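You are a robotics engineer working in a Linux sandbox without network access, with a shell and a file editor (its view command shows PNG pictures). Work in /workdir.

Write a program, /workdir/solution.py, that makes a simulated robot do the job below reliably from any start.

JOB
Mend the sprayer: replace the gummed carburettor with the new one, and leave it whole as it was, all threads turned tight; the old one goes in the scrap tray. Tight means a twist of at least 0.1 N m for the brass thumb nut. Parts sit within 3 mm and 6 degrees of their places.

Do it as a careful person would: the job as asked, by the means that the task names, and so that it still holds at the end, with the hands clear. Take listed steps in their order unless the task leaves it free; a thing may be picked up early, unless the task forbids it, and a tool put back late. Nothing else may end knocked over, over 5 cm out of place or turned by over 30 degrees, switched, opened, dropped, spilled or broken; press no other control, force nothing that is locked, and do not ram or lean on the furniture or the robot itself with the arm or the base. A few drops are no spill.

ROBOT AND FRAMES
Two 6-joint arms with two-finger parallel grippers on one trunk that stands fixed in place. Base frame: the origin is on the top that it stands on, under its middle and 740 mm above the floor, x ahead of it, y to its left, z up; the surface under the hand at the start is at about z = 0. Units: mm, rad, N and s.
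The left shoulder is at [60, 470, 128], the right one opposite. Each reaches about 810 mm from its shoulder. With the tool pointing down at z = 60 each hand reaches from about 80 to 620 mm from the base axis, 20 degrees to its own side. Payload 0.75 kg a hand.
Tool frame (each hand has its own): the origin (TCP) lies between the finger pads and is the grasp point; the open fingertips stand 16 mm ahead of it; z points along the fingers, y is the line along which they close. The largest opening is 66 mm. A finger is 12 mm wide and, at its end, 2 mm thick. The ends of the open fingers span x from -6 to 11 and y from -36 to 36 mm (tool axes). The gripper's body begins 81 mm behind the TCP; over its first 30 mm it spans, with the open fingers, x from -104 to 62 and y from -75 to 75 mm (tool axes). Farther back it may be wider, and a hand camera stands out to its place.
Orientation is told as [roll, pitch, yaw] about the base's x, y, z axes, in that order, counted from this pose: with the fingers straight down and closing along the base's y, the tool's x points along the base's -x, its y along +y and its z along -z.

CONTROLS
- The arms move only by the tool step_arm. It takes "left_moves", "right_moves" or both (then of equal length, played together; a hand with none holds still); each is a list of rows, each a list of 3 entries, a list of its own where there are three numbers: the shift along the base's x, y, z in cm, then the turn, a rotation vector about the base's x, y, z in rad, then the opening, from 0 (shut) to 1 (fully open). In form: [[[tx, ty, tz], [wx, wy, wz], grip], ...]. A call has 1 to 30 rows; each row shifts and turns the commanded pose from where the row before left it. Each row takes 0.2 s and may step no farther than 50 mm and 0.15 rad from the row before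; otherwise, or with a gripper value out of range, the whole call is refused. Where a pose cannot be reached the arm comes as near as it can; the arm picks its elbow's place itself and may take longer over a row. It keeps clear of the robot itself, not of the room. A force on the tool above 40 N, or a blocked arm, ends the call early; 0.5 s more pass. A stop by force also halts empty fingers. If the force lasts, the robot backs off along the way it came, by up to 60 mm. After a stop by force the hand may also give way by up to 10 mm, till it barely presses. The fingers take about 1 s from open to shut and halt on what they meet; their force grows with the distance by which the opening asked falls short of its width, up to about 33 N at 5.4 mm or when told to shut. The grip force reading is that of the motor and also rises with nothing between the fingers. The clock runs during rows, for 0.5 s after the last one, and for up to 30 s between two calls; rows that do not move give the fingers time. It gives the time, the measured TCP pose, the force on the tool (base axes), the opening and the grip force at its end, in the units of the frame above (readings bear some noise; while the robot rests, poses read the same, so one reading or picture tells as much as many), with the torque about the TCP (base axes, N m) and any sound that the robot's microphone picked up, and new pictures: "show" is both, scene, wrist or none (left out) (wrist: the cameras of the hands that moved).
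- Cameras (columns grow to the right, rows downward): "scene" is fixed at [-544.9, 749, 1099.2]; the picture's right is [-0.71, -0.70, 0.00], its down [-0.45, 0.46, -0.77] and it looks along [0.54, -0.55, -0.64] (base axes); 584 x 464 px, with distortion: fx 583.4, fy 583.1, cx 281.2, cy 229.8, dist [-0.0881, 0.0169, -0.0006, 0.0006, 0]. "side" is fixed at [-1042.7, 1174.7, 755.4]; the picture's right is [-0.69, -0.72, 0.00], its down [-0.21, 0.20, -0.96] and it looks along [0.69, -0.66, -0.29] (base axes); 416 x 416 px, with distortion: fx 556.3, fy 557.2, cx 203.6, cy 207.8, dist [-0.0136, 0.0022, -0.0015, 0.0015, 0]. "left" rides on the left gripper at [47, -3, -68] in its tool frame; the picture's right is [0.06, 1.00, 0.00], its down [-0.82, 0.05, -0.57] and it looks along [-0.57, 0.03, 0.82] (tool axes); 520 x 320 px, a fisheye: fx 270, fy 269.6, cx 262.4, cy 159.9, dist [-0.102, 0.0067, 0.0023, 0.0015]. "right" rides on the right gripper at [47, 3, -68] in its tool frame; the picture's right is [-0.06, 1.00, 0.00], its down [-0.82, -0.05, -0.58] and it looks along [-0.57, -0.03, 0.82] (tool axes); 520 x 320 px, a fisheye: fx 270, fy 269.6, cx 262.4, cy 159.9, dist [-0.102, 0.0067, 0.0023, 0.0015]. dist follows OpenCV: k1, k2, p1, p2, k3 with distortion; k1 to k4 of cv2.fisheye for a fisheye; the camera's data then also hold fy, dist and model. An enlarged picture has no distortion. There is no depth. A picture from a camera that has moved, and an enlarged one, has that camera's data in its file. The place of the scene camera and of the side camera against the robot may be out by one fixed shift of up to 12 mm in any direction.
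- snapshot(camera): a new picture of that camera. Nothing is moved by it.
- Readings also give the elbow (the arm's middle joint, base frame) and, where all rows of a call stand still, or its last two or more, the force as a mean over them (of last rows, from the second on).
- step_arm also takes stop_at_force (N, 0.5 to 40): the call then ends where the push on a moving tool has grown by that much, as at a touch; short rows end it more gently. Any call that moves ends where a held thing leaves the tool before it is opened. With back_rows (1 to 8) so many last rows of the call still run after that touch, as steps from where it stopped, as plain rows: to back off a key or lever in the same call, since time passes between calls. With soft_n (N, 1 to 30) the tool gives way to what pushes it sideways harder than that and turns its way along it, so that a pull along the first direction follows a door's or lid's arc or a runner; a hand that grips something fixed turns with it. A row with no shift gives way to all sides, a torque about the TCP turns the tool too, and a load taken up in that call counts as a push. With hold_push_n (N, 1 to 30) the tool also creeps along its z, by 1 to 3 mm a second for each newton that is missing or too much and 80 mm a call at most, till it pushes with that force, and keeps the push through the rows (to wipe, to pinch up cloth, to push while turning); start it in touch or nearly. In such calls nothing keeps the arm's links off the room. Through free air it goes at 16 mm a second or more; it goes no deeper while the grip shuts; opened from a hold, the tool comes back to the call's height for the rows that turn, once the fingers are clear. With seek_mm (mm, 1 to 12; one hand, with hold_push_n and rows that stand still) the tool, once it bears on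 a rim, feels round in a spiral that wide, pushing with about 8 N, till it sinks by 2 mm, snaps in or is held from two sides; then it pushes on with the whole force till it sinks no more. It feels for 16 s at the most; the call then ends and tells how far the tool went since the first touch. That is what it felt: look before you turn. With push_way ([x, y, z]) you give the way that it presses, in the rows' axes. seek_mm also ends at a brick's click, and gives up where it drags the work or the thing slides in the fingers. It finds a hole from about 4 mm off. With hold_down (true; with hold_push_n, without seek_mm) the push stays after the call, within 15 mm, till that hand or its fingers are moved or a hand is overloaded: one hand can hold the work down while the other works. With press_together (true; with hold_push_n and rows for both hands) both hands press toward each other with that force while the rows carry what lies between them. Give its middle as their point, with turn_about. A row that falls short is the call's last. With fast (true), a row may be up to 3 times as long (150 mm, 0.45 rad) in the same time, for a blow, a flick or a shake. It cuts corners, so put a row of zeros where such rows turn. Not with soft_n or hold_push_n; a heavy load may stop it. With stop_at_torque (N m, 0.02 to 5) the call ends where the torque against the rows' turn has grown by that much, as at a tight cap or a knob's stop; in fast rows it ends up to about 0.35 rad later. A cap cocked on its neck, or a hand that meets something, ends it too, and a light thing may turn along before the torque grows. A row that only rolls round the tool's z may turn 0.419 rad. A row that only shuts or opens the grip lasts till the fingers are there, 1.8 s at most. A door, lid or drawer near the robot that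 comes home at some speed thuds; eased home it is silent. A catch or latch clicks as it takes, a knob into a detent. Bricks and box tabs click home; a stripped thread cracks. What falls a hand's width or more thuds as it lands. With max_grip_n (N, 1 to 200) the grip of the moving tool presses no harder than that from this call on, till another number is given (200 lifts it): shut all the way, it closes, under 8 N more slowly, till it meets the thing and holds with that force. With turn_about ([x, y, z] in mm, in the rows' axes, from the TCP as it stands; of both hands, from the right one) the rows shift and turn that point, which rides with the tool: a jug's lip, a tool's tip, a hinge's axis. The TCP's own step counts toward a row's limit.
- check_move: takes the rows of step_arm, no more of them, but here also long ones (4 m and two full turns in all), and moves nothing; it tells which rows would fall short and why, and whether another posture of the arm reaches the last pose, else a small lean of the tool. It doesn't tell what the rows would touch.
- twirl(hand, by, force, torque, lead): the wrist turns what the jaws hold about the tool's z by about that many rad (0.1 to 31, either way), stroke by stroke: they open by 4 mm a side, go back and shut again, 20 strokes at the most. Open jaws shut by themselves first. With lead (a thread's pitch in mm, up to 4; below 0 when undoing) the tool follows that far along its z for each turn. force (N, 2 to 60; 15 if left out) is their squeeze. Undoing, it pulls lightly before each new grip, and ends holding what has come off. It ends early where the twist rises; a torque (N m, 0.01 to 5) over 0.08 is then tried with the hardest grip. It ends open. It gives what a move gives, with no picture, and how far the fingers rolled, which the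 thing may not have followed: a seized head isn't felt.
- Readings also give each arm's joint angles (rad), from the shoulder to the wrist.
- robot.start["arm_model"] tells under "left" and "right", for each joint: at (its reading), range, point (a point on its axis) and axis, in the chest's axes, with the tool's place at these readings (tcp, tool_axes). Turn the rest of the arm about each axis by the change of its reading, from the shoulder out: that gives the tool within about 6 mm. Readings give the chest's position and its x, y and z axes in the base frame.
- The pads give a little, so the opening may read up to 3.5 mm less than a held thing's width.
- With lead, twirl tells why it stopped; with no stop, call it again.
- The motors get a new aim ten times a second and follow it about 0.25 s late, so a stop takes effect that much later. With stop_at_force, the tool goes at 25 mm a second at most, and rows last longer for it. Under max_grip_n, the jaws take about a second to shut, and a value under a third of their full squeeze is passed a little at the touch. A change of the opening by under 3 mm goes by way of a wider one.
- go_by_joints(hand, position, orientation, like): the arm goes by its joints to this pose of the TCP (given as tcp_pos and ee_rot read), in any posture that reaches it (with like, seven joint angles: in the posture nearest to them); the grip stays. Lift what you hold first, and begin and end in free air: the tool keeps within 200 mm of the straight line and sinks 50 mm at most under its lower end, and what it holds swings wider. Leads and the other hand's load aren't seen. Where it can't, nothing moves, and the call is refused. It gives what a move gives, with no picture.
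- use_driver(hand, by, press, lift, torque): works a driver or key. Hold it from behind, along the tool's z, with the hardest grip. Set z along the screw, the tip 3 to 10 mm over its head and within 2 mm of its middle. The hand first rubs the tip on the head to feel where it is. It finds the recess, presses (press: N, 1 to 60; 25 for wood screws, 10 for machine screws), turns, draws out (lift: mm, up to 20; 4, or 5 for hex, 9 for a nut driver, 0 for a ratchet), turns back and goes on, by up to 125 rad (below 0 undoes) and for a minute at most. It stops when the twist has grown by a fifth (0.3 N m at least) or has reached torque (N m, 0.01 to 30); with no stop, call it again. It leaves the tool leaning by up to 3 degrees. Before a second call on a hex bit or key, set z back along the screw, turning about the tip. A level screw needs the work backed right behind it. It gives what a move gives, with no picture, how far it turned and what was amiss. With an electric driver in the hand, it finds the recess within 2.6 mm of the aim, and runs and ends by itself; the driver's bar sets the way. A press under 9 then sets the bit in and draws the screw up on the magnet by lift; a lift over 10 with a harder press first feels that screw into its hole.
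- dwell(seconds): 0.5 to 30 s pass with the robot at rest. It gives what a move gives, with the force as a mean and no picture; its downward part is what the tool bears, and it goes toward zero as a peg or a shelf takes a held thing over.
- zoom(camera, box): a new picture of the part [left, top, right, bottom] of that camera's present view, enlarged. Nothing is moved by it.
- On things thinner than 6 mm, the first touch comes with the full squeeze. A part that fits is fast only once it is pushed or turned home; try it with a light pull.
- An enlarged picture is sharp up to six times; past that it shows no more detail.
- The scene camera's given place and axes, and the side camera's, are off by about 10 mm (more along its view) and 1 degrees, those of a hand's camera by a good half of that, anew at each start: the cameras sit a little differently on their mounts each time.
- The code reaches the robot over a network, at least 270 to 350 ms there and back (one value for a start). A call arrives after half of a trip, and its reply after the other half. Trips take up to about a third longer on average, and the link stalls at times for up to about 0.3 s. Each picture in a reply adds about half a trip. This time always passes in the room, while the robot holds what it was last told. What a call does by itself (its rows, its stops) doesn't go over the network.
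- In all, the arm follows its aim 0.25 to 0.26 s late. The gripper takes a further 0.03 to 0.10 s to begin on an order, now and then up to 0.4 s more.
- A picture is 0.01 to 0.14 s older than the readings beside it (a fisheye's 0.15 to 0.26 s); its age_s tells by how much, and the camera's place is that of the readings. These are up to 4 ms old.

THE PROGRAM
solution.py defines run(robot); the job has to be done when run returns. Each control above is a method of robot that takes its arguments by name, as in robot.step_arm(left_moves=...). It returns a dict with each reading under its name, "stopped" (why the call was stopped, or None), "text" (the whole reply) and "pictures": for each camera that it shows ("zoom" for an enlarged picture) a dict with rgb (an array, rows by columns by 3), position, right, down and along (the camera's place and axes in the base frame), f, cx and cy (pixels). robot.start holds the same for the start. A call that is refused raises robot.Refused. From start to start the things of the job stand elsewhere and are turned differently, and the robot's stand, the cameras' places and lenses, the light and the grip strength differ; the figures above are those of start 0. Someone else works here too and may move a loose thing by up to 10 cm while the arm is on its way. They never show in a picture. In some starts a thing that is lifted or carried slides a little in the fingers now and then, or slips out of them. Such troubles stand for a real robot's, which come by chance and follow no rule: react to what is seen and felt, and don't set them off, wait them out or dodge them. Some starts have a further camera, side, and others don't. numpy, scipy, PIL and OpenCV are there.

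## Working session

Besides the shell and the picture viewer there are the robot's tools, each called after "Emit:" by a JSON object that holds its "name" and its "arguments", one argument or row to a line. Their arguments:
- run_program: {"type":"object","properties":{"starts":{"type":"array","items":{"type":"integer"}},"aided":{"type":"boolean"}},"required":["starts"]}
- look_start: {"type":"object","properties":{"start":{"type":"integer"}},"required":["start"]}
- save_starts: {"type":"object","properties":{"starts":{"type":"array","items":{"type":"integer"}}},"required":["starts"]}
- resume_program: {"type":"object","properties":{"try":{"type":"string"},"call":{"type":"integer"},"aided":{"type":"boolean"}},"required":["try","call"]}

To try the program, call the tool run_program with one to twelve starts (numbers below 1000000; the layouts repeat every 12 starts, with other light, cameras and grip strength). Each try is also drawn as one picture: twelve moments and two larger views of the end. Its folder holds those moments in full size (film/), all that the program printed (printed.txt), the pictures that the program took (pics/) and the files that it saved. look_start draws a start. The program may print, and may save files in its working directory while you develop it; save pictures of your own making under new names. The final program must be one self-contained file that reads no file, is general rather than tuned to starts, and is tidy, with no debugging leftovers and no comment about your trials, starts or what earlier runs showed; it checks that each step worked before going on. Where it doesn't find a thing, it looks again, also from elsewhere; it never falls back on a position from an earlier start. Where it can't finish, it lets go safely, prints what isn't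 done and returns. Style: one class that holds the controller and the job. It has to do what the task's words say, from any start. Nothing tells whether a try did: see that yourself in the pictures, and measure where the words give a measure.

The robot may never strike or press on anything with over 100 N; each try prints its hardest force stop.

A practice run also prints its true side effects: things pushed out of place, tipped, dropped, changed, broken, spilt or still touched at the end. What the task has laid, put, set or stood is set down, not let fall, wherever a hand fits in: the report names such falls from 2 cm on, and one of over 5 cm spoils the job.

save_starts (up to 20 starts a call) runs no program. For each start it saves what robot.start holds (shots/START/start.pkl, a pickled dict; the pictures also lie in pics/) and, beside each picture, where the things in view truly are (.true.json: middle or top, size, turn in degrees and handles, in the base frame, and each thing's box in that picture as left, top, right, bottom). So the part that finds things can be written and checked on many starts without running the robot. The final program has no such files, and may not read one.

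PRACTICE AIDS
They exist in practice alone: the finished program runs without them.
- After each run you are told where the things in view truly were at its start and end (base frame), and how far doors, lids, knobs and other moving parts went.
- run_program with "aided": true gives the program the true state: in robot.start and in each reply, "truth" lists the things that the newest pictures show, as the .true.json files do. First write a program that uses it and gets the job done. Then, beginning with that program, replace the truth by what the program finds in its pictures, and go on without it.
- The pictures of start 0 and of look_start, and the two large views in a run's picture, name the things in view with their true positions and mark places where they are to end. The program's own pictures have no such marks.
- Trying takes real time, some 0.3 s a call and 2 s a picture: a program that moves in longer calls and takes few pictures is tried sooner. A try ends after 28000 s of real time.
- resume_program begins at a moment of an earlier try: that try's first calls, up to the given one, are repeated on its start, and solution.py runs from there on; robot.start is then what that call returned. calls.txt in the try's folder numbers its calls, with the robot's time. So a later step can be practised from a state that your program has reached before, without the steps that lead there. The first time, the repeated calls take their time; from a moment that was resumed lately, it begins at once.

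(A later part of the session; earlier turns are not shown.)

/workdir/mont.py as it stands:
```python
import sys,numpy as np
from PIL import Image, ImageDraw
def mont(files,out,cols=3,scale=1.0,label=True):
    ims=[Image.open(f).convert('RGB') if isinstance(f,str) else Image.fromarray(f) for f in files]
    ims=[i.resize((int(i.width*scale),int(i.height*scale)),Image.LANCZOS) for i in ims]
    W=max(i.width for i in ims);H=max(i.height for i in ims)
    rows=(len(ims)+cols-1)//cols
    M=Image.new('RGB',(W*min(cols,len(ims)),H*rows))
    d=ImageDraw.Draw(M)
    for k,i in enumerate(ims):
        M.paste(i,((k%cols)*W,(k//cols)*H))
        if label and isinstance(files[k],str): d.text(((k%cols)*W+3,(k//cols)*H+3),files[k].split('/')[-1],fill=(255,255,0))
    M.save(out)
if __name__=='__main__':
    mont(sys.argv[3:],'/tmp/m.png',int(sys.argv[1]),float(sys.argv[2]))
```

```bash
cd /workdir && for r in runs/019* runs/022* runs/023_start100 runs/024_start108 runs/021*; do echo $r; grep -A1 "check_hold" $r/trace.txt | grep -v "^--" | paste - - | awk '{$1=$1};1' | cut -c1-150 | head -30; done 2>/dev/null | head -150
```

```text
runs/019_start19
fit 11 check_hold 0.92 doubt 0.6 [ 1.5 -0.1 1.1] [-0. 0.1 0. ] held [-0.5 -0.1 17.9] [ 0. 0.1 -0. ]
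fit 12 check_hold 1.00 doubt 0.0 [0.1 0. 0. ] [ 0. -0.3 0. ] held [-0.6 -0. 17.9] [-0. -0.2 -0.1]
fit 14 check_hold 0.83 doubt 0.3 [ 0.9 -0.1 0.8] [-0. 0.3 0. ] held [ 0.1 -0.1 18.2] [ 0. 0.3 -0. ]
fit 15 check_hold 0.88 doubt 0.0 [-0. -0.1 0.1] [-0. -0.2 -0. ] held [ 0.1 -0.2 18.1] [0. 0.1 0. ]
fit 17 check_hold 0.80 doubt 2.7 [-0.1 0.2 0.8] [-0.5 -0. -1.6] held [ 2.5 -0.1 18.1] [ 0.1 -0.5 -178.7]
fit 18 check_hold 0.82 doubt 0.1 [0. 0.1 0. ] [ 0.1 -0.1 -0.3] held [ 2.5 -0.2 18.1] [ -0. -0.6 -178.4]
fit 20 check_hold 0.97 doubt 1.0 [ 0.4 -0.6 0.8] [-0.2 0.4 0.1] held [ 2.7 -0.1 31.7] [ 0.1 -0.2 89.7]
fit 21 check_hold 0.93 doubt 0.1 [ 0.1 -0.3 0.2] [-0.3 -0. -0.2] held [ 3. -0.2 31.6] [ 0.4 -0.3 89.9]
fit 24 check_hold 0.90 doubt 0.2 [0.2 0.2 0.2] [-0.2 -0. 0.3] held [ 3.7 -0.1 31.1] [ -0.2 0. -90.2]
fit 25 check_hold 0.77 doubt 0.3 [0. 0.1 0.3] [ 0.1 -0. 0.6] held [ 3.7 -0.1 30.8] [ -0.3 -0. -90.8]
fit 26 check_hold 0.68 doubt 0.1 [ 0.1 -0.1 -0.1] [-0.1 -0.2 0. ] held [ 3.7 -0.1 30.9] [ -0.2 -0.2 -90.8]
fit 30 check_hold 0.83 doubt 0.5 [-0.1 0.3 -0.3] [-0.3 0.3 -0.3] held [ 2.8 0.2 19.9] [ 0.6 0.2 -179.9]
fit 31 check_hold 0.82 doubt 0.1 [ 0.1 -0. 0. ] [ 0. -0.3 -0.4] held [ 2.9 0.2 19.9] [ 0.6 -0.1 -179.6]
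fit 32 check_hold 0.79 doubt 0.6 [0.6 0. 0.2] [ 0.2 -2.1 -0.3] held [ 3.5 0.2 19.7] [ 0.4 -2.2 -179.3]
fit 37 check_hold 0.79 doubt 0.6 [ 0.4 0.2 -0.9] [-1.1 -0.1 0. ] held [ 0.5 0.1 20.2] [ 1. 0.1 90. ]
fit 38 check_hold 0.75 doubt 0.1 [-0. 0.1 -0.3] [-0.6 0. 0. ] held [ 0.4 0.1 20.4] [ 1.6 0.2 90. ]
fit 45 check_hold 0.83 doubt 0.3 [-0.3 0.2 -0.7] [-0.4 -0.8 0. ] held [ 0.1 -0.1 21. ] [ 0.2 -0.8 149.8]
fit 46 check_hold 0.92 doubt 0.3 [-0.2 0.2 -0.7] [-0.5 -0.9 0. ] held [-0.2 -0.2 21.7] [ 0.7 -1.7 149.8]
runs/022_start109
fit 11 check_hold 0.96 doubt 1.2 [2.2 0.3 1.2] [0. 0.4 0. ] held [-1.2 0.3 17.8] [-0. 0.4 -0. ]
fit 12 check_hold 0.92 doubt 0.0 [ 0.1 0.1 -0.1] [0. 0.3 0. ] held [-1.2 0.4 18. ] [-0. 0.7 -0. ]
fit 14 check_hold 0.88 doubt 2.0 [3.1 0.3 1.7] [ 0. -0.2 0. ] held [-2.1 0.3 17.3] [-0. -0.2 -0. ]
fit 15 check_hold 1.00 doubt 0.1 [ 0.1 0.2 -0.2] [0. 0.5 0.1] held [-2.2 0.4 17.5] [-0. 0.3 -0.1]
fit 17 check_hold 0.82 doubt 0.1 [ 0. -0.1 0.5] [ 0.2 -0. -0. ] held [ 2.4 0.2 19.7] [-0.2 0.6 -0.1]
fit 18 check_hold 0.83 doubt 0.0 [-0. 0. -0.] [-0. -0. 0.] held [ 2.4 0.2 19.7] [-0.2 0.6 -0.1]
fit 20 check_hold 0.91 doubt 1.0 [-0.5 -0.4 0.8] [ 0.2 -0.3 -0.2] held [ 2.9 0.3 31.6] [-0.3 0.6 90.3]
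fit 21 check_hold 0.91 doubt 0.1 [ 0. -0.1 0.2] [ 0.1 -0.1 0.3] held [ 3. 0.3 31.3] [-0.4 0.6 90.1]
fit 24 check_hold 0.97 doubt 1.2 [-0.5 -1.9 0.9] [0.2 0. 0.1] held [ 6.2 -0.1 29.9] [-0.2 -0.1 89.8]
fit 25 check_hold 0.97 doubt 0.0 [-0. 0.2 -0.1] [ 0.4 0.1 -0. ] held [ 6.1 -0. 30. ] [-0.6 -0. 89.8]
fit 31 check_hold 0.90 doubt 0.4 [-0.3 -0.3 0. ] [ 0.3 -0.2 -0.2] held [ 1.7 0. 31.7] [ -0.1 -0.2 -90.5]
fit 32 check_hold 0.91 doubt 0.2 [-0.2 -0.2 -0. ] [-0.7 0.3 -0.2] held [ 1.5 -0.2 31.8] [ 0.6 0.1 -90.3]
fit 35 check_hold 0.84 doubt 0.9 [ 0.8 0.5 -0.2] [ 0.2 -0.4 0.3] held [ 3.9 0.4 31.5] [ -0.7 -0.7 -90.1]
fit 36 check_hold 0.91 doubt 0.0 [-0.1 -0.2 0. ] [-0.5 0.1 0. ] held [ 3.7 0.3 31.5] [ -0.2 -0.6 -90.1]
fit 37 check_hold 0.83 doubt 0.0 [ 0. -0. 0.1] [-0.1 -0.1 0. ] held [ 3.7 0.3 31.4] [ -0.2 -0.7 -90.1]
fit 41 check_hold 0.69 doubt 2.2 [0.4 1.2 0.5] [ 0.2 -0.4 0.1] held [ 3.3 0.6 19.1] [-0.3 -0.1 0. ]
fit 42 check_hold 0.70 doubt 0.0 [-0.1 0. 0.2] [-0. 0.4 0.1] held [ 3.4 0.7 18.9] [-0.3 0.3 -0.1]
fit 43 check_hold 0.73 doubt 0.6 [-0.1 -0.1 0.4] [-0.1 2.1 0.1] held [ 3.5 0.6 18.5] [-0.2 2.4 -0.3]
fit 47 check_hold 0.54 doubt 0.8 [ 0.5 0.5 -0.5] [-0.1 -0.3 0.1] held [ 2.4 1. 19. ] [ 0.4 -0.5 150.1]
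fit 48 check_hold 0.71 doubt 0.3 [-0.1 0.4 -0.6] [-0.2 -0.5 0. ] held [ 2.1 0.7 19.7] [ 0.7 -1. 150.1]
fit 54 check_hold 0.92 doubt 0.1 [ 0.1 -0.2 0.3] [ 0.2 -0.4 0. ] held [ 1.6 0. 19.2] [ 0. -0.2 30. ]
fit 55 check_hold 0.78 doubt 0.5 [ 0.8 0.4 -0.5] [-0.5 0.9 0. ] held [ 0.7 -0. 19.8] [ 0.6 0.6 30. ]
runs/022_start111
fit 11 check_hold 0.48 doubt 2.3 [3.2 0.3 2.1] [ 0. -0.3 -0. ] held [-2.2 0.3 16.9] [-0. -0.3 0. ]
fit 12 check_hold 0.85 doubt 0.0 [-0. 0.1 0.1] [-0. 0.2 -0. ] held [-2.1 0.4 16.8] [-0. -0.2 0. ]
fit 14 check_hold 0.83 doubt 1.9 [1.5 0.2 2.8] [ 0. -1.7 -0. ] held [-0.5 0.2 16.2] [-0. -1.7 0. ]
fit 15 check_hold 0.91 doubt 0.1 [-0.3 -0. 0.7] [-0. -0.4 0. ] held [-0.2 0.2 15.5] [-0. -2. -0.]
fit 17 check_hold 0.68 doubt 3.0 [ 0.2 -1.3 1.3] [ 0.1 -0. 0.1] held [ 2.7 0.2 17.7] [ 0.1 -0.3 179.5]
fit 18 check_hold 0.75 doubt 0.2 [-0.5 -0.2 -0.2] [-0.3 0.6 0.1] held [ 2.2 0.3 17.9] [ 0.4 0.4 179.4]
fit 20 check_hold 0.73 doubt 1.2 [ 0.6 -0.3 1.2] [ 0.1 0.2 -0. ] held [ 1.8 0.1 29.7] [ -0.1 -0.3 -90. ]
fit 21 check_hold 0.78 doubt 0.0 [ 0.1 -0. 0. ] [-0.3 0.1 -0.1] held [ 1.8 0.2 29.7] [ 0.2 -0.2 -89.9]
fit 24 check_hold 0.97 doubt 0.7 [ 0.5 -0.4 1. ] [ 0.3 -0.2 -0.4] held [ 2.7 0.2 29.8] [-0.3 0. 90.2]
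fit 25 check_hold 0.82 doubt 0.0 [ 0.1 -0.2 0. ] [-0.1 -0.1 0.1] held [ 2.9 0.1 29.8] [-0.3 -0.1 90.1]
fit 26 check_hold 0.83 doubt 0.1 [0.1 0.1 0.2] [ 0.6 -0.2 -0.1] held [ 2.8 0. 29.6] [-0.8 -0.4 90.1]
fit 30 check_hold 0.82 doubt 0.4 [-0.6 0.1 -0.5] [-0.4 0.5 -0. ] held [ 3.5 0.4 20.4] [ 0.7 0.5 179.8]
fit 31 check_hold 0.78 doubt 0.0 [-0.1 0. -0.2] [0.1 0. 0.1] held [ 3.4 0.4 20.5] [ 0.6 0.5 179.8]
fit 32 check_hold 0.66 doubt 0.3 [-0.4 -0.1 -0.5] [ 0.1 -0.9 -0.2] held [ 2.9 0.5 21. ] [ 0.5 -0.3 179.9]
fit 36 check_hold 0.96 doubt 0.2 [-0.4 0.1 0.1] [ 0.3 -0.1 -0. ] held [ 1.9 0. 19.4] [-0.4 -0.4 60. ]
fit 37 check_hold 0.91 doubt 0.1 [-0.2 0.1 -0.3] [-0.2 0.2 -0. ] held [ 1.9 0.3 19.7] [-0.2 -0.2 60. ]
fit 43 check_hold 0.92 doubt 0.1 [ 0.1 0.4 -0.1] [-0.1 0.1 0. ] held [ 0.8 0. 18.9] [ 0.1 -0.1 59.5]
fit 44 check_hold 0.92 doubt 0.0 [-0.2 0. 0.1] [ 0.1 -0. 0. ] held [ 0.9 0.2 18.8] [-0. -0.1 59.5]
runs/023_start100
fit 11 check_hold 0.67 doubt 0.9 [ 1.8 -0.1 1.5] [ 0. -0. 0.] held [-0.8 -0.1 17.5] [-0. -0. -0.]
fit 12 check_hold 0.92 doubt 0.2 [-0.2 -0.3 -0.1] [ 0. 0.5 -0. ] held [-0.6 -0.3 17.6] [-0. 0.5 0. ]
fit 14 check_hold 0.73 doubt 2.7 [ 3. -0.3 2.8] [-0. -0.5 -0. ] held [-2. -0.3 16.2] [ 0. -0.5 0. ]
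fit 15 check_hold 0.96 doubt 0.1 [-0.2 -0.1 0. ] [ 0. 0.5 -0. ] held [-1.8 -0.4 16.1] [-0. 0. 0.]
fit 17 check_hold 0.87 doubt 1.7 [0.9 0.4 1.2] [-0.7 0.1 -0.4] held [ 3.2 0.1 17.6] [ 0.9 -0. -179.4]
fit 18 check_hold 0.86 doubt 0.1 [-0.1 0.1 -0.3] [0.2 0.2 0.1] held [ 3.1 -0.1 17.9] [ 0.6 0.2 -179.5]
fit 20 check_hold 0.94 doubt 1.1 [0.6 0.9 0.9] [-0.5 0.1 0. ] held [ 1.5 -0.3 32.1] [ 0.4 -0.6 90.2]
fit 21 check_hold 0.86 doubt 0.1 [ 0.2 0.3 -0.2] [ 0.3 -0.2 -0.2] held [ 1.2 -0.4 32.3] [ 0.1 -0.8 90.4]
fit 24 check_hold 0.96 doubt 0.7 [0.2 0. 1.4] [-1.2 0.1 0.5] held [-1. 0.1 28.5] [-10.6 0.2 89.6]
fit 25 check_hold 0.94 doubt 0.1 [-0.1 -0.3 0.2] [-0.2 -0.1 -0. ] held [-0.6 0.2 28.4] [-10.4 0.1 89.7]
fit 26 check_hold 0.85 doubt 0.2 [ 0.1 -0.1 0.1] [-0.4 -0.3 -0.1] held [-0.6 0. 28.3] [-10. -0.3 89.8]
fit 30 check_hold 0.85 doubt 1.4 [-0.1 -0.8 1.5] [-0.4 0.8 0.3] held [ 3.2 0.5 19.4] [ 0.6 0.4 -180. ]
fit 31 check_hold 0.87 doubt 0.9 [ 0. -0.2 0.2] [-0.8 -0.1 0. ] held [ 3.2 0.7 19.1] [ 1.4 0.3 180. ]
fit 32 check_hold 0.82 doubt 0.9 [ 0.2 -0.1 0.8] [-0.7 -1. -0.3] held [ 3.5 0.8 18.3] [ 2.1 -0.7 -179.8]
fit 36 check_hold 0.67 doubt 0.4 [ 0.5 -0. -0.2] [-0.6 -0.1 0. ] held [ 0.1 0.3 19.6] [ 0.3 -0.2 89.9]
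fit 37 check_hold 0.81 doubt 0.3 [ 0.4 0.4 -0.3] [-0.6 -0. -0. ] held [-0.3 -0.1 19.9] [ 0.9 -0.2 90. ]
fit 43 check_hold 0.92 doubt 0.6 [-0. -0.1 -1.2] [-0.1 -1.5 -0. ] held [ 1.6 0. 20.1] [ 0.1 -1.6 -179.9]
fit 44 check_hold 0.84 doubt 0.1 [-0.2 0.1 -0.3] [-0. -0.3 -0. ] held [ 1.4 -0.1 20.4] [ 0.1 -1.9 -179.8]
runs/024_start108
fit 12 check_hold 0.84 doubt 1.8 [2.7 0.4 1.4] [0.1 0.4 0. ] held [-1.7 0.4 17.6] [-0.1 0.4 -0. ]
fit 13 check_hold 1.00 doubt 0.0 [ 0.1 -0. -0. ] [-0. 0.3 0. ] held [-1.8 0.3 17.6] [-0. 0.7 -0. ]
fit 15 check_hold 0.84 doubt 1.7 [2.4 0.4 1.8] [ 0.1 -0.1 0. ] held [-1.4 0.4 17.2] [-0.1 -0.1 -0. ]
fit 16 check_hold 0.84 doubt 0.0 [ 0.1 0. -0. ] [0. 0.1 0. ] held [-1.4 0.5 17.2] [-0.1 0. -0. ]
fit 18 check_hold 0.78 doubt 0.1 [0.6 0.1 0.3] [-0.1 -0.4 -0.1] held [ 1.9 0.2 20.8] [ 0.2 -0.1 -0.2]
fit 19 check_hold 0.83 doubt 0.0 [-0. -0. -0.1] [-0.1 -0.1 -0.1] held [ 1.9 0.2 20.9] [ 0.3 -0.2 -0.1]
fit 21 check_hold 0.94 doubt 0.9 [-0.5 -0.7 0.3] [-0. -0.3 -0.3] held [ 3.1 0.3 32.2] [ 0.1 0.5 90.1]
fit 22 check_hold 0.96 doubt 2.6 [ 0.2 0.5 -3.8] [ 1.1 -0.4 -0. ] held [ 2.6 0.1 36. ] [-1. 0.1 90.1]
fit 25 check_hold 0.97 doubt 0.1 [-0.2 -0.4 0.4] [-0.4 -0. -0.1] held [ 3.7 -0.3 31.4] [ 0.4 -0.2 89.8]
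fit 26 check_hold 0.91 doubt 0.1 [ 0.1 -0.4 0.3] [-0.4 -0.2 -0. ] held [ 4.2 -0.4 31.1] [ 0.8 -0.4 89.8]
fit 29 check_hold 0.93 doubt 2.0 [0.8 0.1 0.3] [ 0.5 0.4 -0.2] held [ 8.7 0.1 30.9] [22.1 0.5 90. ]
fit 30 check_hold 0.90 doubt 4.8 [ 0.2 -1.5 -4.8] [-3.2 -0.2 0.1] held [11.9 -0.1 34.8] [25.2 0.4 89.9]
fit 33 check_hold 0.86 doubt 0.5 [ 0.6 0.2 -0.1] [-0.5 -0.1 0.2] held [ 3.6 0.2 32.1] [ -0.4 -0.1 -90.5]
fit 34 check_hold 0.86 doubt 0.1 [-0.2 0. 0.1] [ 0. 0.3 -0.1] held [ 3.7 0. 32. ] [ -0.5 0.2 -90.4]
fit 35 check_hold 0.79 doubt 0.0 [0.1 0.1 0.2] [-0.1 -0.1 0. ] held [ 3.8 0.1 31.8] [ -0.4 0.1 -90.4]
fit 39 check_hold 0.92 doubt 4.6 [ 0.6 -1.8 0.1] [-0.2 -0.1 -0.3] held [ 3.3 0.2 19.6] [ 0.1 -0. 179.8]
fit 40 check_hold 0.86 doubt 0.1 [-0. -0.2 -0.1] [-0.2 0.1 -0.1] held [ 3.3 0.4 19.7] [ 0.3 0.1 179.9]
fit 41 check_hold 0.80 doubt 0.3 [-0.1 0.1 0.2] [ 0.1 1.4 -0.1] held [ 3.2 0.3 19.5] [ 0.2 1.5 -180. ]
fit 45 check_hold 0.48 doubt 1.4 [-0.8 -1.6 -0.6] [-0.9 0.1 -0.1] held [ 2.9 -0.8 20.1] [ 1.1 -0.1 90. ]
fit 46 check_hold 0.52 doubt 0.1 [-0.1 0.1 -0.4] [-0.6 0. -0. ] held [ 2.8 -0.7 20.5] [ 1.7 -0.1 90. ]
fit 52 check_hold 0.60 doubt 0.3 [0.3 0.6 0.1] [-0.2 0.5 -0. ] held [ 0.5 -0.4 20.1] [ 0.2 0.5 29.6]
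fit 53 check_hold 0.75 doubt 0.1 [0.4 0.3 0.3] [-0.1 0.2 -0. ] held [ 0. -0.3 19.8] [ 0.3 0.7 29.6]
runs/021_start96
fit 11 check_hold 0.79 doubt 1.7 [2.4 0.2 2.3] [ 0. -0.8 0. ] held [-1.4 0.2 16.7] [-0. -0.8 -0. ]
fit 12 check_hold 0.92 doubt 0.4 [ 0.7 0.1 -0.4] [-0. 1.2 0. ] held [-2.2 0.2 17.1] [-0. 0.4 -0. ]
fit 14 check_hold 0.68 doubt 0.6 [1.6 0.2 0.5] [0. 0.4 0. ] held [-0.6 0.2 18.5] [-0. 0.4 -0. ]
fit 15 check_hold 0.88 doubt 0.4 [ 0.3 0.3 -0.5] [0. 1.1 0. ] held [-0.9 0.4 19. ] [-0.1 1.5 -0. ]
fit 17 check_hold 0.79 doubt 0.5 [-0.1 -0.1 0.6] [-0.6 -0.3 -0. ] held [ 2.7 0. 20. ] [ 0.7 -0. -0.4]
fit 18 check_hold 0.88 doubt 0.2 [-0. -0.1 0. ] [-0.3 -0. -0. ] held [ 2.7 -0. 20. ] [ 1.1 -0.1 -0.3]
fit 20 check_hold 0.90 doubt 1.0 [-0.4 0.3 0.6] [-0.8 -0.3 -0.1] held [ 2.5 0. 31.8] [ 0.8 0.3 89.7]
fit 21 check_hold 0.92 doubt 0.1 [-0. -0.1 0.1] [-0.2 -0.1 -0.1] held [ 2.6 0.1 31.7] [ 1. 0.2 89.8]
runs/021_start99
fit 11 check_hold 0.72 doubt 1.5 [2.3 0.3 1.7] [ 0. -0. -0.] held [-1.3 0.3 17.3] [-0. -0. 0.]
fit 12 check_hold 0.92 doubt 0.1 [-0.2 0.1 -0.1] [-0. 0.6 0. ] held [-1.2 0.4 17.4] [-0. 0.6 0. ]
fit 14 check_hold 0.84 doubt 1.1 [1.3 0.2 2.1] [ 0. -0.9 0. ] held [-0.3 0.2 16.9] [-0. -0.9 -0. ]
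fit 15 check_hold 0.88 doubt 0.1 [-0.2 -0.1 0.3] [-0. -0.3 0. ] held [-0.1 0.1 16.6] [-0. -1.2 -0.1]
fit 17 check_hold 0.81 doubt 1.6 [ 0.2 -1. 1.1] [-0.5 0. -0.4] held [ 1.9 0.7 18.8] [ 0.5 -0.3 180. ]
fit 18 check_hold 0.67 doubt 0.3 [-0.5 -0.1 -0.4] [-0.4 0.6 0. ] held [ 1.5 0.8 19.3] [ 0.8 0.3 180. ]
fit 20 check_hold 0.83 doubt 0.8 [0.6 0.2 0.8] [-0.1 0.1 -0.2] held [ 3.7 0.2 31.2] [ -0.1 -0.6 -90.1]
fit 21 check_hold 0.87 doubt 0.2 [-0.1 0. -0.5] [-0.5 0.3 0.1] held [ 3.7 0.2 31.8] [ 0.4 -0.3 -90.2]
```

```bash
cd /workdir && grep -n "measure\|search" runs/023_start106/trace.txt | sed -n 1,40p | cut -c1-130; grep -n "==" runs/023_start106/trace.txt; grep -A1 check_hold runs/023_start106/trace.txt | grep -v "^--" | paste - - | awk '{$1=$1};1' | cut -c1-150 | head -24; ls runs/024_start101/pics | grep png | sed -n 20,60p | tr '\n' ' '
```

```text
4:    search 1 brass 0.80 [152.  54.   0. -90.] 1.4s
5:    search 1 brass 0.88 [164.  66.   0. -45.] 1.4s
8:    search 1 brass 0.65 [146.5  46.    0.   90. ] 0.5s
12:    search 1 brass 0.79 [143.3  68.7   0.   90. ] 0.4s
26:    search 6 red -0.26 [143.8  58.8   0.  -90. ] 0.0s
27:    search 8 other 0.56 [346.8  77.8   0.  -90. ] 9.0s
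28:    search 8 red 0.86 [  42.8 -166.2    0.   150. ] 1.1s
29:    search 8 other 0.32 [  39.3  116.8    0.  -140. ] 3.8s
176:    search 1 other 0.84 [131.1 -89.6   0.  150. ] 0.5s
177:    fit 22 measure 0.96 doubt 0.8 [ 0.3 -2.8  1.4] [-0.3  0.1 -0.7]
179:    fit 23 measure 0.97 doubt 0.1 [-0.5 -0.3  0.2] [-0.1 -0.1 -0.1]
190:    search 1 red 0.38 [  46.8 -162.2    0.   150. ] 0.0s
191:    search 1 red 0.38 [  46.8 -162.2    0.   150. ] 0.2s
201:    search 1 red 0.56 [  42.8 -166.2    0.   142.6] 0.0s
202:    search 1 red 0.56 [  42.8 -166.2    0.   142.5] 0.2s
206:    search 1 other 0.71 [  44.3  119.3    0.  -140. ] 0.5s
207:    fit 26 measure 0.87 doubt 0.9 [ 1.6 -2.1  0.8] [ 0.  -0.1 -0.2]
209:    fit 27 measure 0.90 doubt 3.3 [0.6 1.1 1.5] [ 0.2 -0.   0. ]
234:    search 1 other 0.72 [158.1 282.7   0.  120. ] 0.2s
235:    fit 32 measure 0.86 doubt 0.8 [-2.  -0.2 -0.9] [ 0.  -0.1 -0.5]
237:    fit 33 measure 0.83 doubt 1.3 [ 0.4  0.6 -0.9] [-0.   0.1  0.2]
273:    search 6 other 0.47 [158.6 259.4   0.  110. ] 0.6s
275:    search 1 other 0.49 [148.6 291.9   0.  120. ] 0.3s
276:    fit 39 measure 0.26 doubt 3.6 [0.4 9.  0. ] [ 0.  -0.  -0.7]
283:    search 6 other 0.68 [156.1 281.9   0.  120. ] 0.5s
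285:    search 1 other 0.57 [156.1 286.9   0.  120. ] 0.3s
286:    fit 40 measure 0.38 doubt 1.7 [4.3 3.6 0.1] [ 0.  -0.2 -0.5]
293:    search 6 other 0.68 [156.1 281.9   0.  120. ] 0.4s
295:    search 1 other 0.57 [148.6 291.9   0.  120. ] 0.3s
296:    fit 41 measure 0.32 doubt 3.1 [-1.3  8.2  0. ] [ 0.  -0.   0.1]
303:    search 6 other 0.67 [156.1 281.9   0.  120. ] 0.5s
305:    search 1 other 0.57 [151.1 286.9   0.  120. ] 0.3s
306:    fit 42 measure 0.22 doubt 3.0 [1.4 7.3 0. ] [ 0.  -0.   5.5]
313:    search 6 other 0.67 [156.1 281.9   0.  120. ] 0.4s
315:    search 1 other 0.57 [156.1 286.9   0.  120. ] 0.3s
316:    fit 43 measure 0.36 doubt 0.2 [ 1.6  1.3 -0. ] [ 0.  -0.1 -0.5]
323:    search 6 other 0.68 [156.1 281.9   0.  120. ] 0.5s
325:    search 1 other 0.56 [148.6 291.9   0.  120. ] 0.3s
326:    fit 44 measure 0.32 doubt 3.1 [-1.2  8.1  0. ] [ 0.  -0.   0.4]
333:    search 6 other 0.68 [156.1 281.9   0.  120. ] 0.5s
1:== find the sprayer calls 0 t=0 real 0
30:== take off the first nut calls 18 t=51 real 76
80:== take off the second nut calls 67 t=193 real 180
129:== take off the air filter calls 113 t=302 real 270
152:== put the gummed carburettor in the scrap tray calls 133 t=345 real 310
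203:== fit the new carburettor calls 177 t=437 real 380
232:== refit the air filter calls 202 t=491 real 426
783:== clear the left hand calls 943 t=1660 real 1346
785:== clear the right hand calls 944 t=1664 real 1348
fit 11 check_hold 0.78 doubt 1.0 [1.5 0.3 1.8] [ 0. -0.8 0. ] held [-0.5 0.3 17.2] [-0. -0.8 -0. ]
fit 12 check_hold 0.88 doubt 0.8 [ 1. -0.2 -0.9] [-0. 1.6 0. ] held [-1.5 0.1 18.1] [ 0. 0.8 -0. ]
fit 14 check_hold 0.79 doubt 0.3 [ 0.7 -0. -0.6] [0. 1. 0.] held [ 0.3 -0. 19.6] [-0. 1. -0.]
fit 15 check_hold 0.92 doubt 0.2 [-0.3 0.1 -0.8] [0. 0.8 0. ] held [ 0.7 0.1 20.4] [-0. 1.8 -0. ]
fit 17 check_hold 0.82 doubt 0.4 [-0.1 -0.4 0.8] [ 0.1 -0.5 0.2] held [ 2.9 0.2 20.4] [0.1 0.1 0.1]
fit 18 check_hold 0.80 doubt 0.1 [ 0. -0.1 -0.1] [-0.2 -0.1 -0.1] held [ 2.9 0.1 20.5] [0.3 0. 0.2]
fit 20 check_hold 0.94 doubt 2.0 [-0.7 -0.3 1. ] [-0.4 -0.5 -0. ] held [ 3. 0.1 32. ] [ 0.3 -0. 90. ]
fit 21 check_hold 0.96 doubt 0.0 [ 0. -0.1 0.1] [-0.2 -0.1 0. ] held [ 3.1 0.1 31.8] [ 0.5 -0.1 90. ]
fit 24 check_hold 0.96 doubt 0.1 [ 0.1 -0.3 0.1] [-0.2 -0.2 0.1] held [ 4. -0.2 31.1] [ 0.3 -0.1 89.9]
fit 25 check_hold 0.85 doubt 0.0 [-0. 0. -0.] [ 0.1 0. -0.1] held [ 3.9 -0.1 31.1] [ 0.3 -0.1 90. ]
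fit 28 check_hold 0.90 doubt 0.4 [-0.1 0. 1. ] [ 0. -0.2 0. ] held [ 5.7 0. 29.8] [11.3 -0.2 89.9]
fit 29 check_hold 0.89 doubt 0.1 [-0. 0.3 -0.4] [ 0. -0.2 -0. ] held [ 5.5 0.1 30.3] [11.3 -0.4 89.8]
fit 30 check_hold 0.84 doubt 0.0 [ 0.1 -0.3 0.3] [-0.2 -0.1 -0. ] held [ 5.8 -0. 29.9] [11.5 -0.5 89.9]
fit 34 check_hold 0.42 doubt 2.5 [ 0.6 -0.5 -2.7] [-0.1 -2.3 -0.7] held [ 2.9 0.5 19.2] [ 0.1 -0. -0.2]
fit 35 check_hold 0.39 doubt 4.7 [ 0.4 1.3 -2. ] [-0. -2.6 -0.3] held [ 2.9 0.5 19.2] [ 0.1 -0. -0.2]
fit 36 check_hold 0.38 doubt 6.1 [-0.1 0.8 -1.2] [-0.1 -3.5 1.9] held [ 2.9 0.5 19.2] [ 0.1 -0. -0.2]
153_right.png 155_right.png 165_right.png 175_right.png 185_right.png 195_right.png 204_right.png 213_right.png 215_right.png 217_right.png 224_right.png 228_right.png 230_right.png 240_right.png 243_right.png 252_right.png 255_right.png 258_right.png 260_right.png 262_right.png 264_right.png 266_right.png 268_right.png 270_right.png 272_right.png 275_right.png 277_right.png 279_right.png 281_right.png 283_right.png 285_right.png 287_right.png 289_right.png 292_right.png 294_right.png 297_right.png 299_right.png 301_right.png 303_right.png 305_right.png 307_right.png 
```

```bash
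cd /workdir && tail -25 runs/024_start101/printed.txt | cut -c1-250; sed -n 178,194p runs/024_start101/trace.txt | cut -c1-170
```

```text
Trying to take off the air filter: something is in the way under the air filter
Trying to take off the air filter: something is in the way under the air filter
Trying to take off the air filter: something is in the way under the air filter
Trying to take off the air filter: something is in the way under the air filter
Trying to refit the air filter: the air filter cannot be got hold of
Trying to refit the air filter: the air filter cannot be got hold of
Trying to refit the air filter: the air filter cannot be got hold of
Trying to refit the air filter: the air filter cannot be got hold of
Trying to refit the air filter: the air filter cannot be got hold of
Trying to refit the air filter: the air filter cannot be got hold of
Not done: refit the air filter; tighten the first nut; tighten the second nut
154 t=385 r aim n=5 [ 339.2 -280.    54.7] [  2.6  -0.3 -60.1] F [0.6 0.9 5. ] Mz -0.04 o 54.4 g 25.1 
155 t=387 r lower n=8 [ 339.3 -280.    28.6] [  2.7  -0.3 -60.1] F [0.5 0.9 6.5] Mz -0.05 o 54.4 g 25.2 
156 t=389 r lower n=18 [ 341.5 -278.6   28. ] [  3.5  -0.3 -60.1] F [1.9 1.4 0.8] Mz 0.07 o 54.4 g 25.0 row 5 (right hand): the force on the tool changed by as much as 
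157 t=391 r lower n=18 [ 342.2 -278.4   28.1] [  3.7  -0.2 -60.1] F [ 1.   0.2 -1.3] Mz 0.03 o 54.4 g 24.4 row 6 (right hand): the force on the tool changed by as much as
RECOVER [('gummed carburettor', 'engine'), ('new carburettor', 'bench'), ('air filter', 'right'), ('thumb nut', 'bench'), ('thumb nut', 'bench'), ('scrap tray', 'bench'),
158 t=392 l recover n=1 [296.5 409.6 326.6] [ 0.1 -0.4 -1.6] F [-0.4  0.2 -0.2] Mz 0.03 o 65.9 g 0.1 
159 t=394 r recover.rise n=5 [ 339.3 -280.8  132.3] [  2.4  -0.4 -60. ] F [ 1.7  1.5 -5.4] Mz 0.03 o 54.4 g 24.8 
160 t=403 r follow n=24 [ -32.8 -304.9  131.1] [  4.1   3.6 119.8] F [-2.5  6.4  1.5] Mz 0.0 o 54.4 g 25.4 
    fit 22 check_hold 0.90 doubt 0.1 [-0.  -0.1  0.2] [-0.1  0.1  0.1]
      held [ 1.3 -0.9 19.4] [ -2.3  -0.1 179.9]
162 t=406 r set_down.go n=4 [ -37.6 -309.2   64.1] [  2.4  -0.9 119.9] F [ 0.7 -0.1  3.8] Mz -0.02 o 54.4 g 24.9 
163 t=408 r aim n=5 [ -37.3 -309.2   54.7] [  2.4  -0.1 119.9] F [-0.5  0.5  4.5] Mz -0.02 o 54.4 g 25.4 
164 t=410 r lower n=8 [ -37.9 -308.3   27. ] [  2.3  -0.2 120. ] F [0.5 1.2 4.7] Mz 0.08 o 54.4 g 25.5 
165 t=413 r lower n=17 [ -38.  -308.9   17.5] [  2.3  -0.2 119.9] F [-0.4  2.4  0. ] Mz -0.03 o 54.4 g 25.3 row 10 (right hand): the force on the tool changed by as much 
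166 t=414 r release n=1 [ -39.7 -309.9   17.7] [  2.4  -0.2 119.9] F [-5.2  3.  -0.5] Mz 0.01 o 65.5 g 0.1 
167 t=416 r set_down.rise n=5 [ -37.  -311.   116.6] [  2.2   2.8 120.2] F [-1.7  0.9 -5.6] Mz 0.0 o 66.0 g 0.1 
== put the gummed carburettor in the scrap tray calls 167 t=416 real 352
```

```bash
cd /workdir && python3 mont.py 2 1 runs/023_start106/fits/039_measure.jpg runs/023_start106/fits/034_check_hold.jpg runs/024_start101/fits/032_measure.jpg runs/024_start101/fits/029_check_hold.jpg; sed -n 232,272p runs/023_start106/trace.txt | cut -c1-150
```

```text
== refit the air filter calls 202 t=491 real 426
203 t=498 l follow n=17 [165.6 282.7 129.1] [ -1.1  -0.1 -59.9] F [-0.1 -0.7  4.8] Mz -0.07 o 66.1 g 0.1 
    search 1 other 0.72 [158.1 282.7   0.  120. ] 0.2s
    fit 32 measure 0.86 doubt 0.8 [-2.  -0.2 -0.9] [ 0.  -0.1 -0.5]
205 t=501 l pick_up.go n=4 [159.  281.6  65.6] [ -0.4   0.1 -60.1] F [0.9 0.6 3.7] Mz 0.03 o 66.1 g 0.0 
    fit 33 measure 0.83 doubt 1.3 [ 0.4  0.6 -0.9] [-0.   0.1  0.2]
207 t=503 l close_in.go n=1 [159.9 280.5  59.6] [  0.1  -0.3 -60.2] F [ 0.8 -0.2  5.6] Mz 0.05 o 66.1 g 0.0 
208 t=505 l aim n=5 [159.4 281.1  52.3] [  0.1   0.  -60.2] F [-0.8 -1.   4.5] Mz -0.03 o 66.1 g 0.1 
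209 t=508 l close_in n=10 [159.7 280.1  24.1] [  0.   -0.1 -60.3] F [ 0.6 -1.6  4.5] Mz -0.05 o 66.1 g 0.0 
210 t=509 l close_in n=2 [159.7 279.9  19.8] [  0.   -0.1 -60.3] F [ 0.9 -0.7  5. ] Mz -0.05 o 66.1 g 0.1 
211 t=511 l grasp n=1 [159.4 280.3  19.2] [  0.1   0.  -60.3] F [-1.3  1.5  1.8] Mz -0.04 o 55.7 g 32.8 
212 t=512 l pick_up.rise n=3 [157.2 284.9  37.8] [  0.1   1.5 -60.3] F [ 0.9  0.  -7.6] Mz 0.01 o 55.1 g 31.2 
213 t=514 l pick_up.rise n=3 [158.  283.6  98.1] [  0.2   1.5 -60.1] F [ 0.7  0.  -6.6] Mz 0.02 o 55.1 g 30.9 
    fit 34 check_hold 0.42 doubt 2.5 [ 0.6 -0.5 -2.7] [-0.1 -2.3 -0.7]
      held [ 2.9  0.5 19.2] [ 0.1 -0.  -0.2]
215 t=519 l follow n=18 [148.8  55.5 273.9] [ -0.1  -0.7 -89.9] F [ 1.3 -2.4  4.8] Mz 0.03 o 55.1 g 31.4 
    fit 35 check_hold 0.39 doubt 4.7 [ 0.4  1.3 -2. ] [-0.  -2.6 -0.3]
      held [ 2.9  0.5 19.2] [ 0.1 -0.  -0.2]
217 t=522 l aim n=7 [143.7  55.7 226.9] [ -0.1   1.  -90.7] F [  3.3 -15.3   4.3] Mz -0.05 o 55.1 g 30.9 
218 t=524 l aim n=6 [143.6  58.3 236.5] [  0.1   0.1 -90.3] F [  3.6 -15.3   4.1] Mz -0.01 o 55.1 g 31.4 
219 t=526 l aim n=5 [144.6  58.4 236.4] [  0.1   0.1 -90.3] F [  3.1 -14.2   6.2] Mz 0.0 o 55.1 g 31.3 
220 t=529 l lower n=13 [144.7  59.1 220.1] [  0.1   0.1 -90.4] F [  2.8 -15.2   3.9] Mz 0.02 o 55.1 g 31.1 
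221 t=531 l lower n=6 [145.8  59.3 200.1] [  0.2  -0.2 -90.4] F [  4.1 -15.4   3.7] Mz 0.01 o 55.1 g 31.4 
222 t=536 l lower n=18 [145.4  59.6 188.9] [  0.5  -1.9 -90.4] F [ 0.1  0.  -3.1] Mz -0.02 o 55.1 g 30.9 row 18 (left hand): the force on the tool cha
    fit 36 check_hold 0.38 doubt 6.1 [-0.1  0.8 -1.2] [-0.1 -3.5  1.9]
      held [ 2.9  0.5 19.2] [ 0.1 -0.  -0.2]
224 t=538 l release n=1 [144.9  62.6 188.9] [  0.4  -0.9 -90.3] F [-1.   4.6 -2.3] Mz 0.04 o 66.0 g 0.0 
225 t=540 l slide_on.rise n=3 [145.   63.1 249.6] [  0.4  -0.8 -90.1] F [-1.9 12.  -6.4] Mz 0.02 o 66.0 g 0.1 
    fit 37 inspect 0.34 doubt 6.9 [-1.4  0.6 -0.4] [0.  0.  0.2]
RECOVER [('gummed carburettor', 'tray'), ('new carburettor', 'engine'), ('air filter', 'lost'), ('thumb nut', 'bench'), ('thumb nut', 'bench'), ('scra
227 t=541 l recover n=1 [145.   63.  250.2] [  0.4  -0.9 -90.2] F [-2.6 10.3 -5.6] Mz 0.0 o 66.0 g 0.1 
228 t=543 l recover.rise n=2 [145.1  61.4 280. ] [  0.4  -0.9 -90.1] F [-2.6 11.8 -8. ] Mz -0.02 o 66.0 g 0.1 
229 t=544 r recover n=1 [ 300.3 -406.5  331.2] [-1.   2.   0.3] F [-0.1  0.6  0.3] Mz -0.01 o 66.1 g 0.0 
230 t=545 l follow n=2 [145.4  61.1 264.2] [  0.2  -0.1 -78.7] F [ 0.8 -5.2  4.5] Mz -0.05 o 66.0 g 0.1 
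    fit 38 inspect 0.44 doubt 1.2 [-0.6  0.4 -0. ] [-0.  0.  0.]
232 t=550 l follow n=20 [146.   61.3 312.5] [ -0.7  -1.8 133.9] F [ -3.3  14.1 -10.7] Mz 0.04 o 66.0 g 0.2 
234 t=552 l look_around n=3 [145.5  60.  312.6] [  -1.6   -0.5 -167.5] F [ 0.2 -2.8  2.8] Mz 0.0 o 66.0 g 0.0 
236 t=554 l look_around n=3 [145.8  58.9 311.9] [  -1.1    0.9 -107.7] F [ 2.  -8.4  6.7] Mz 0.01 o 66.0 g 0.2 
238 t=556 l look_around n=3 [146.9  58.8 309.8] [  0.5   1.4 -48.2] F [ 0.2  0.8 -1. ] Mz -0.01 o 66.0 g 0.1 
240 t=558 l look_around n=3 [146.8  59.1 309.6] [ 1.6  0.2 11.4] F [-0.2  0.9 -1.5] Mz 0.0 o 66.0 g 0.0 
242 t=560 l look_around n=3 [145.6  60.5 310.8] [ 1.  -1.6 71.1] F [-1.6  8.4 -7.3] Mz 0.0 o 66.0 g 0.1 
```

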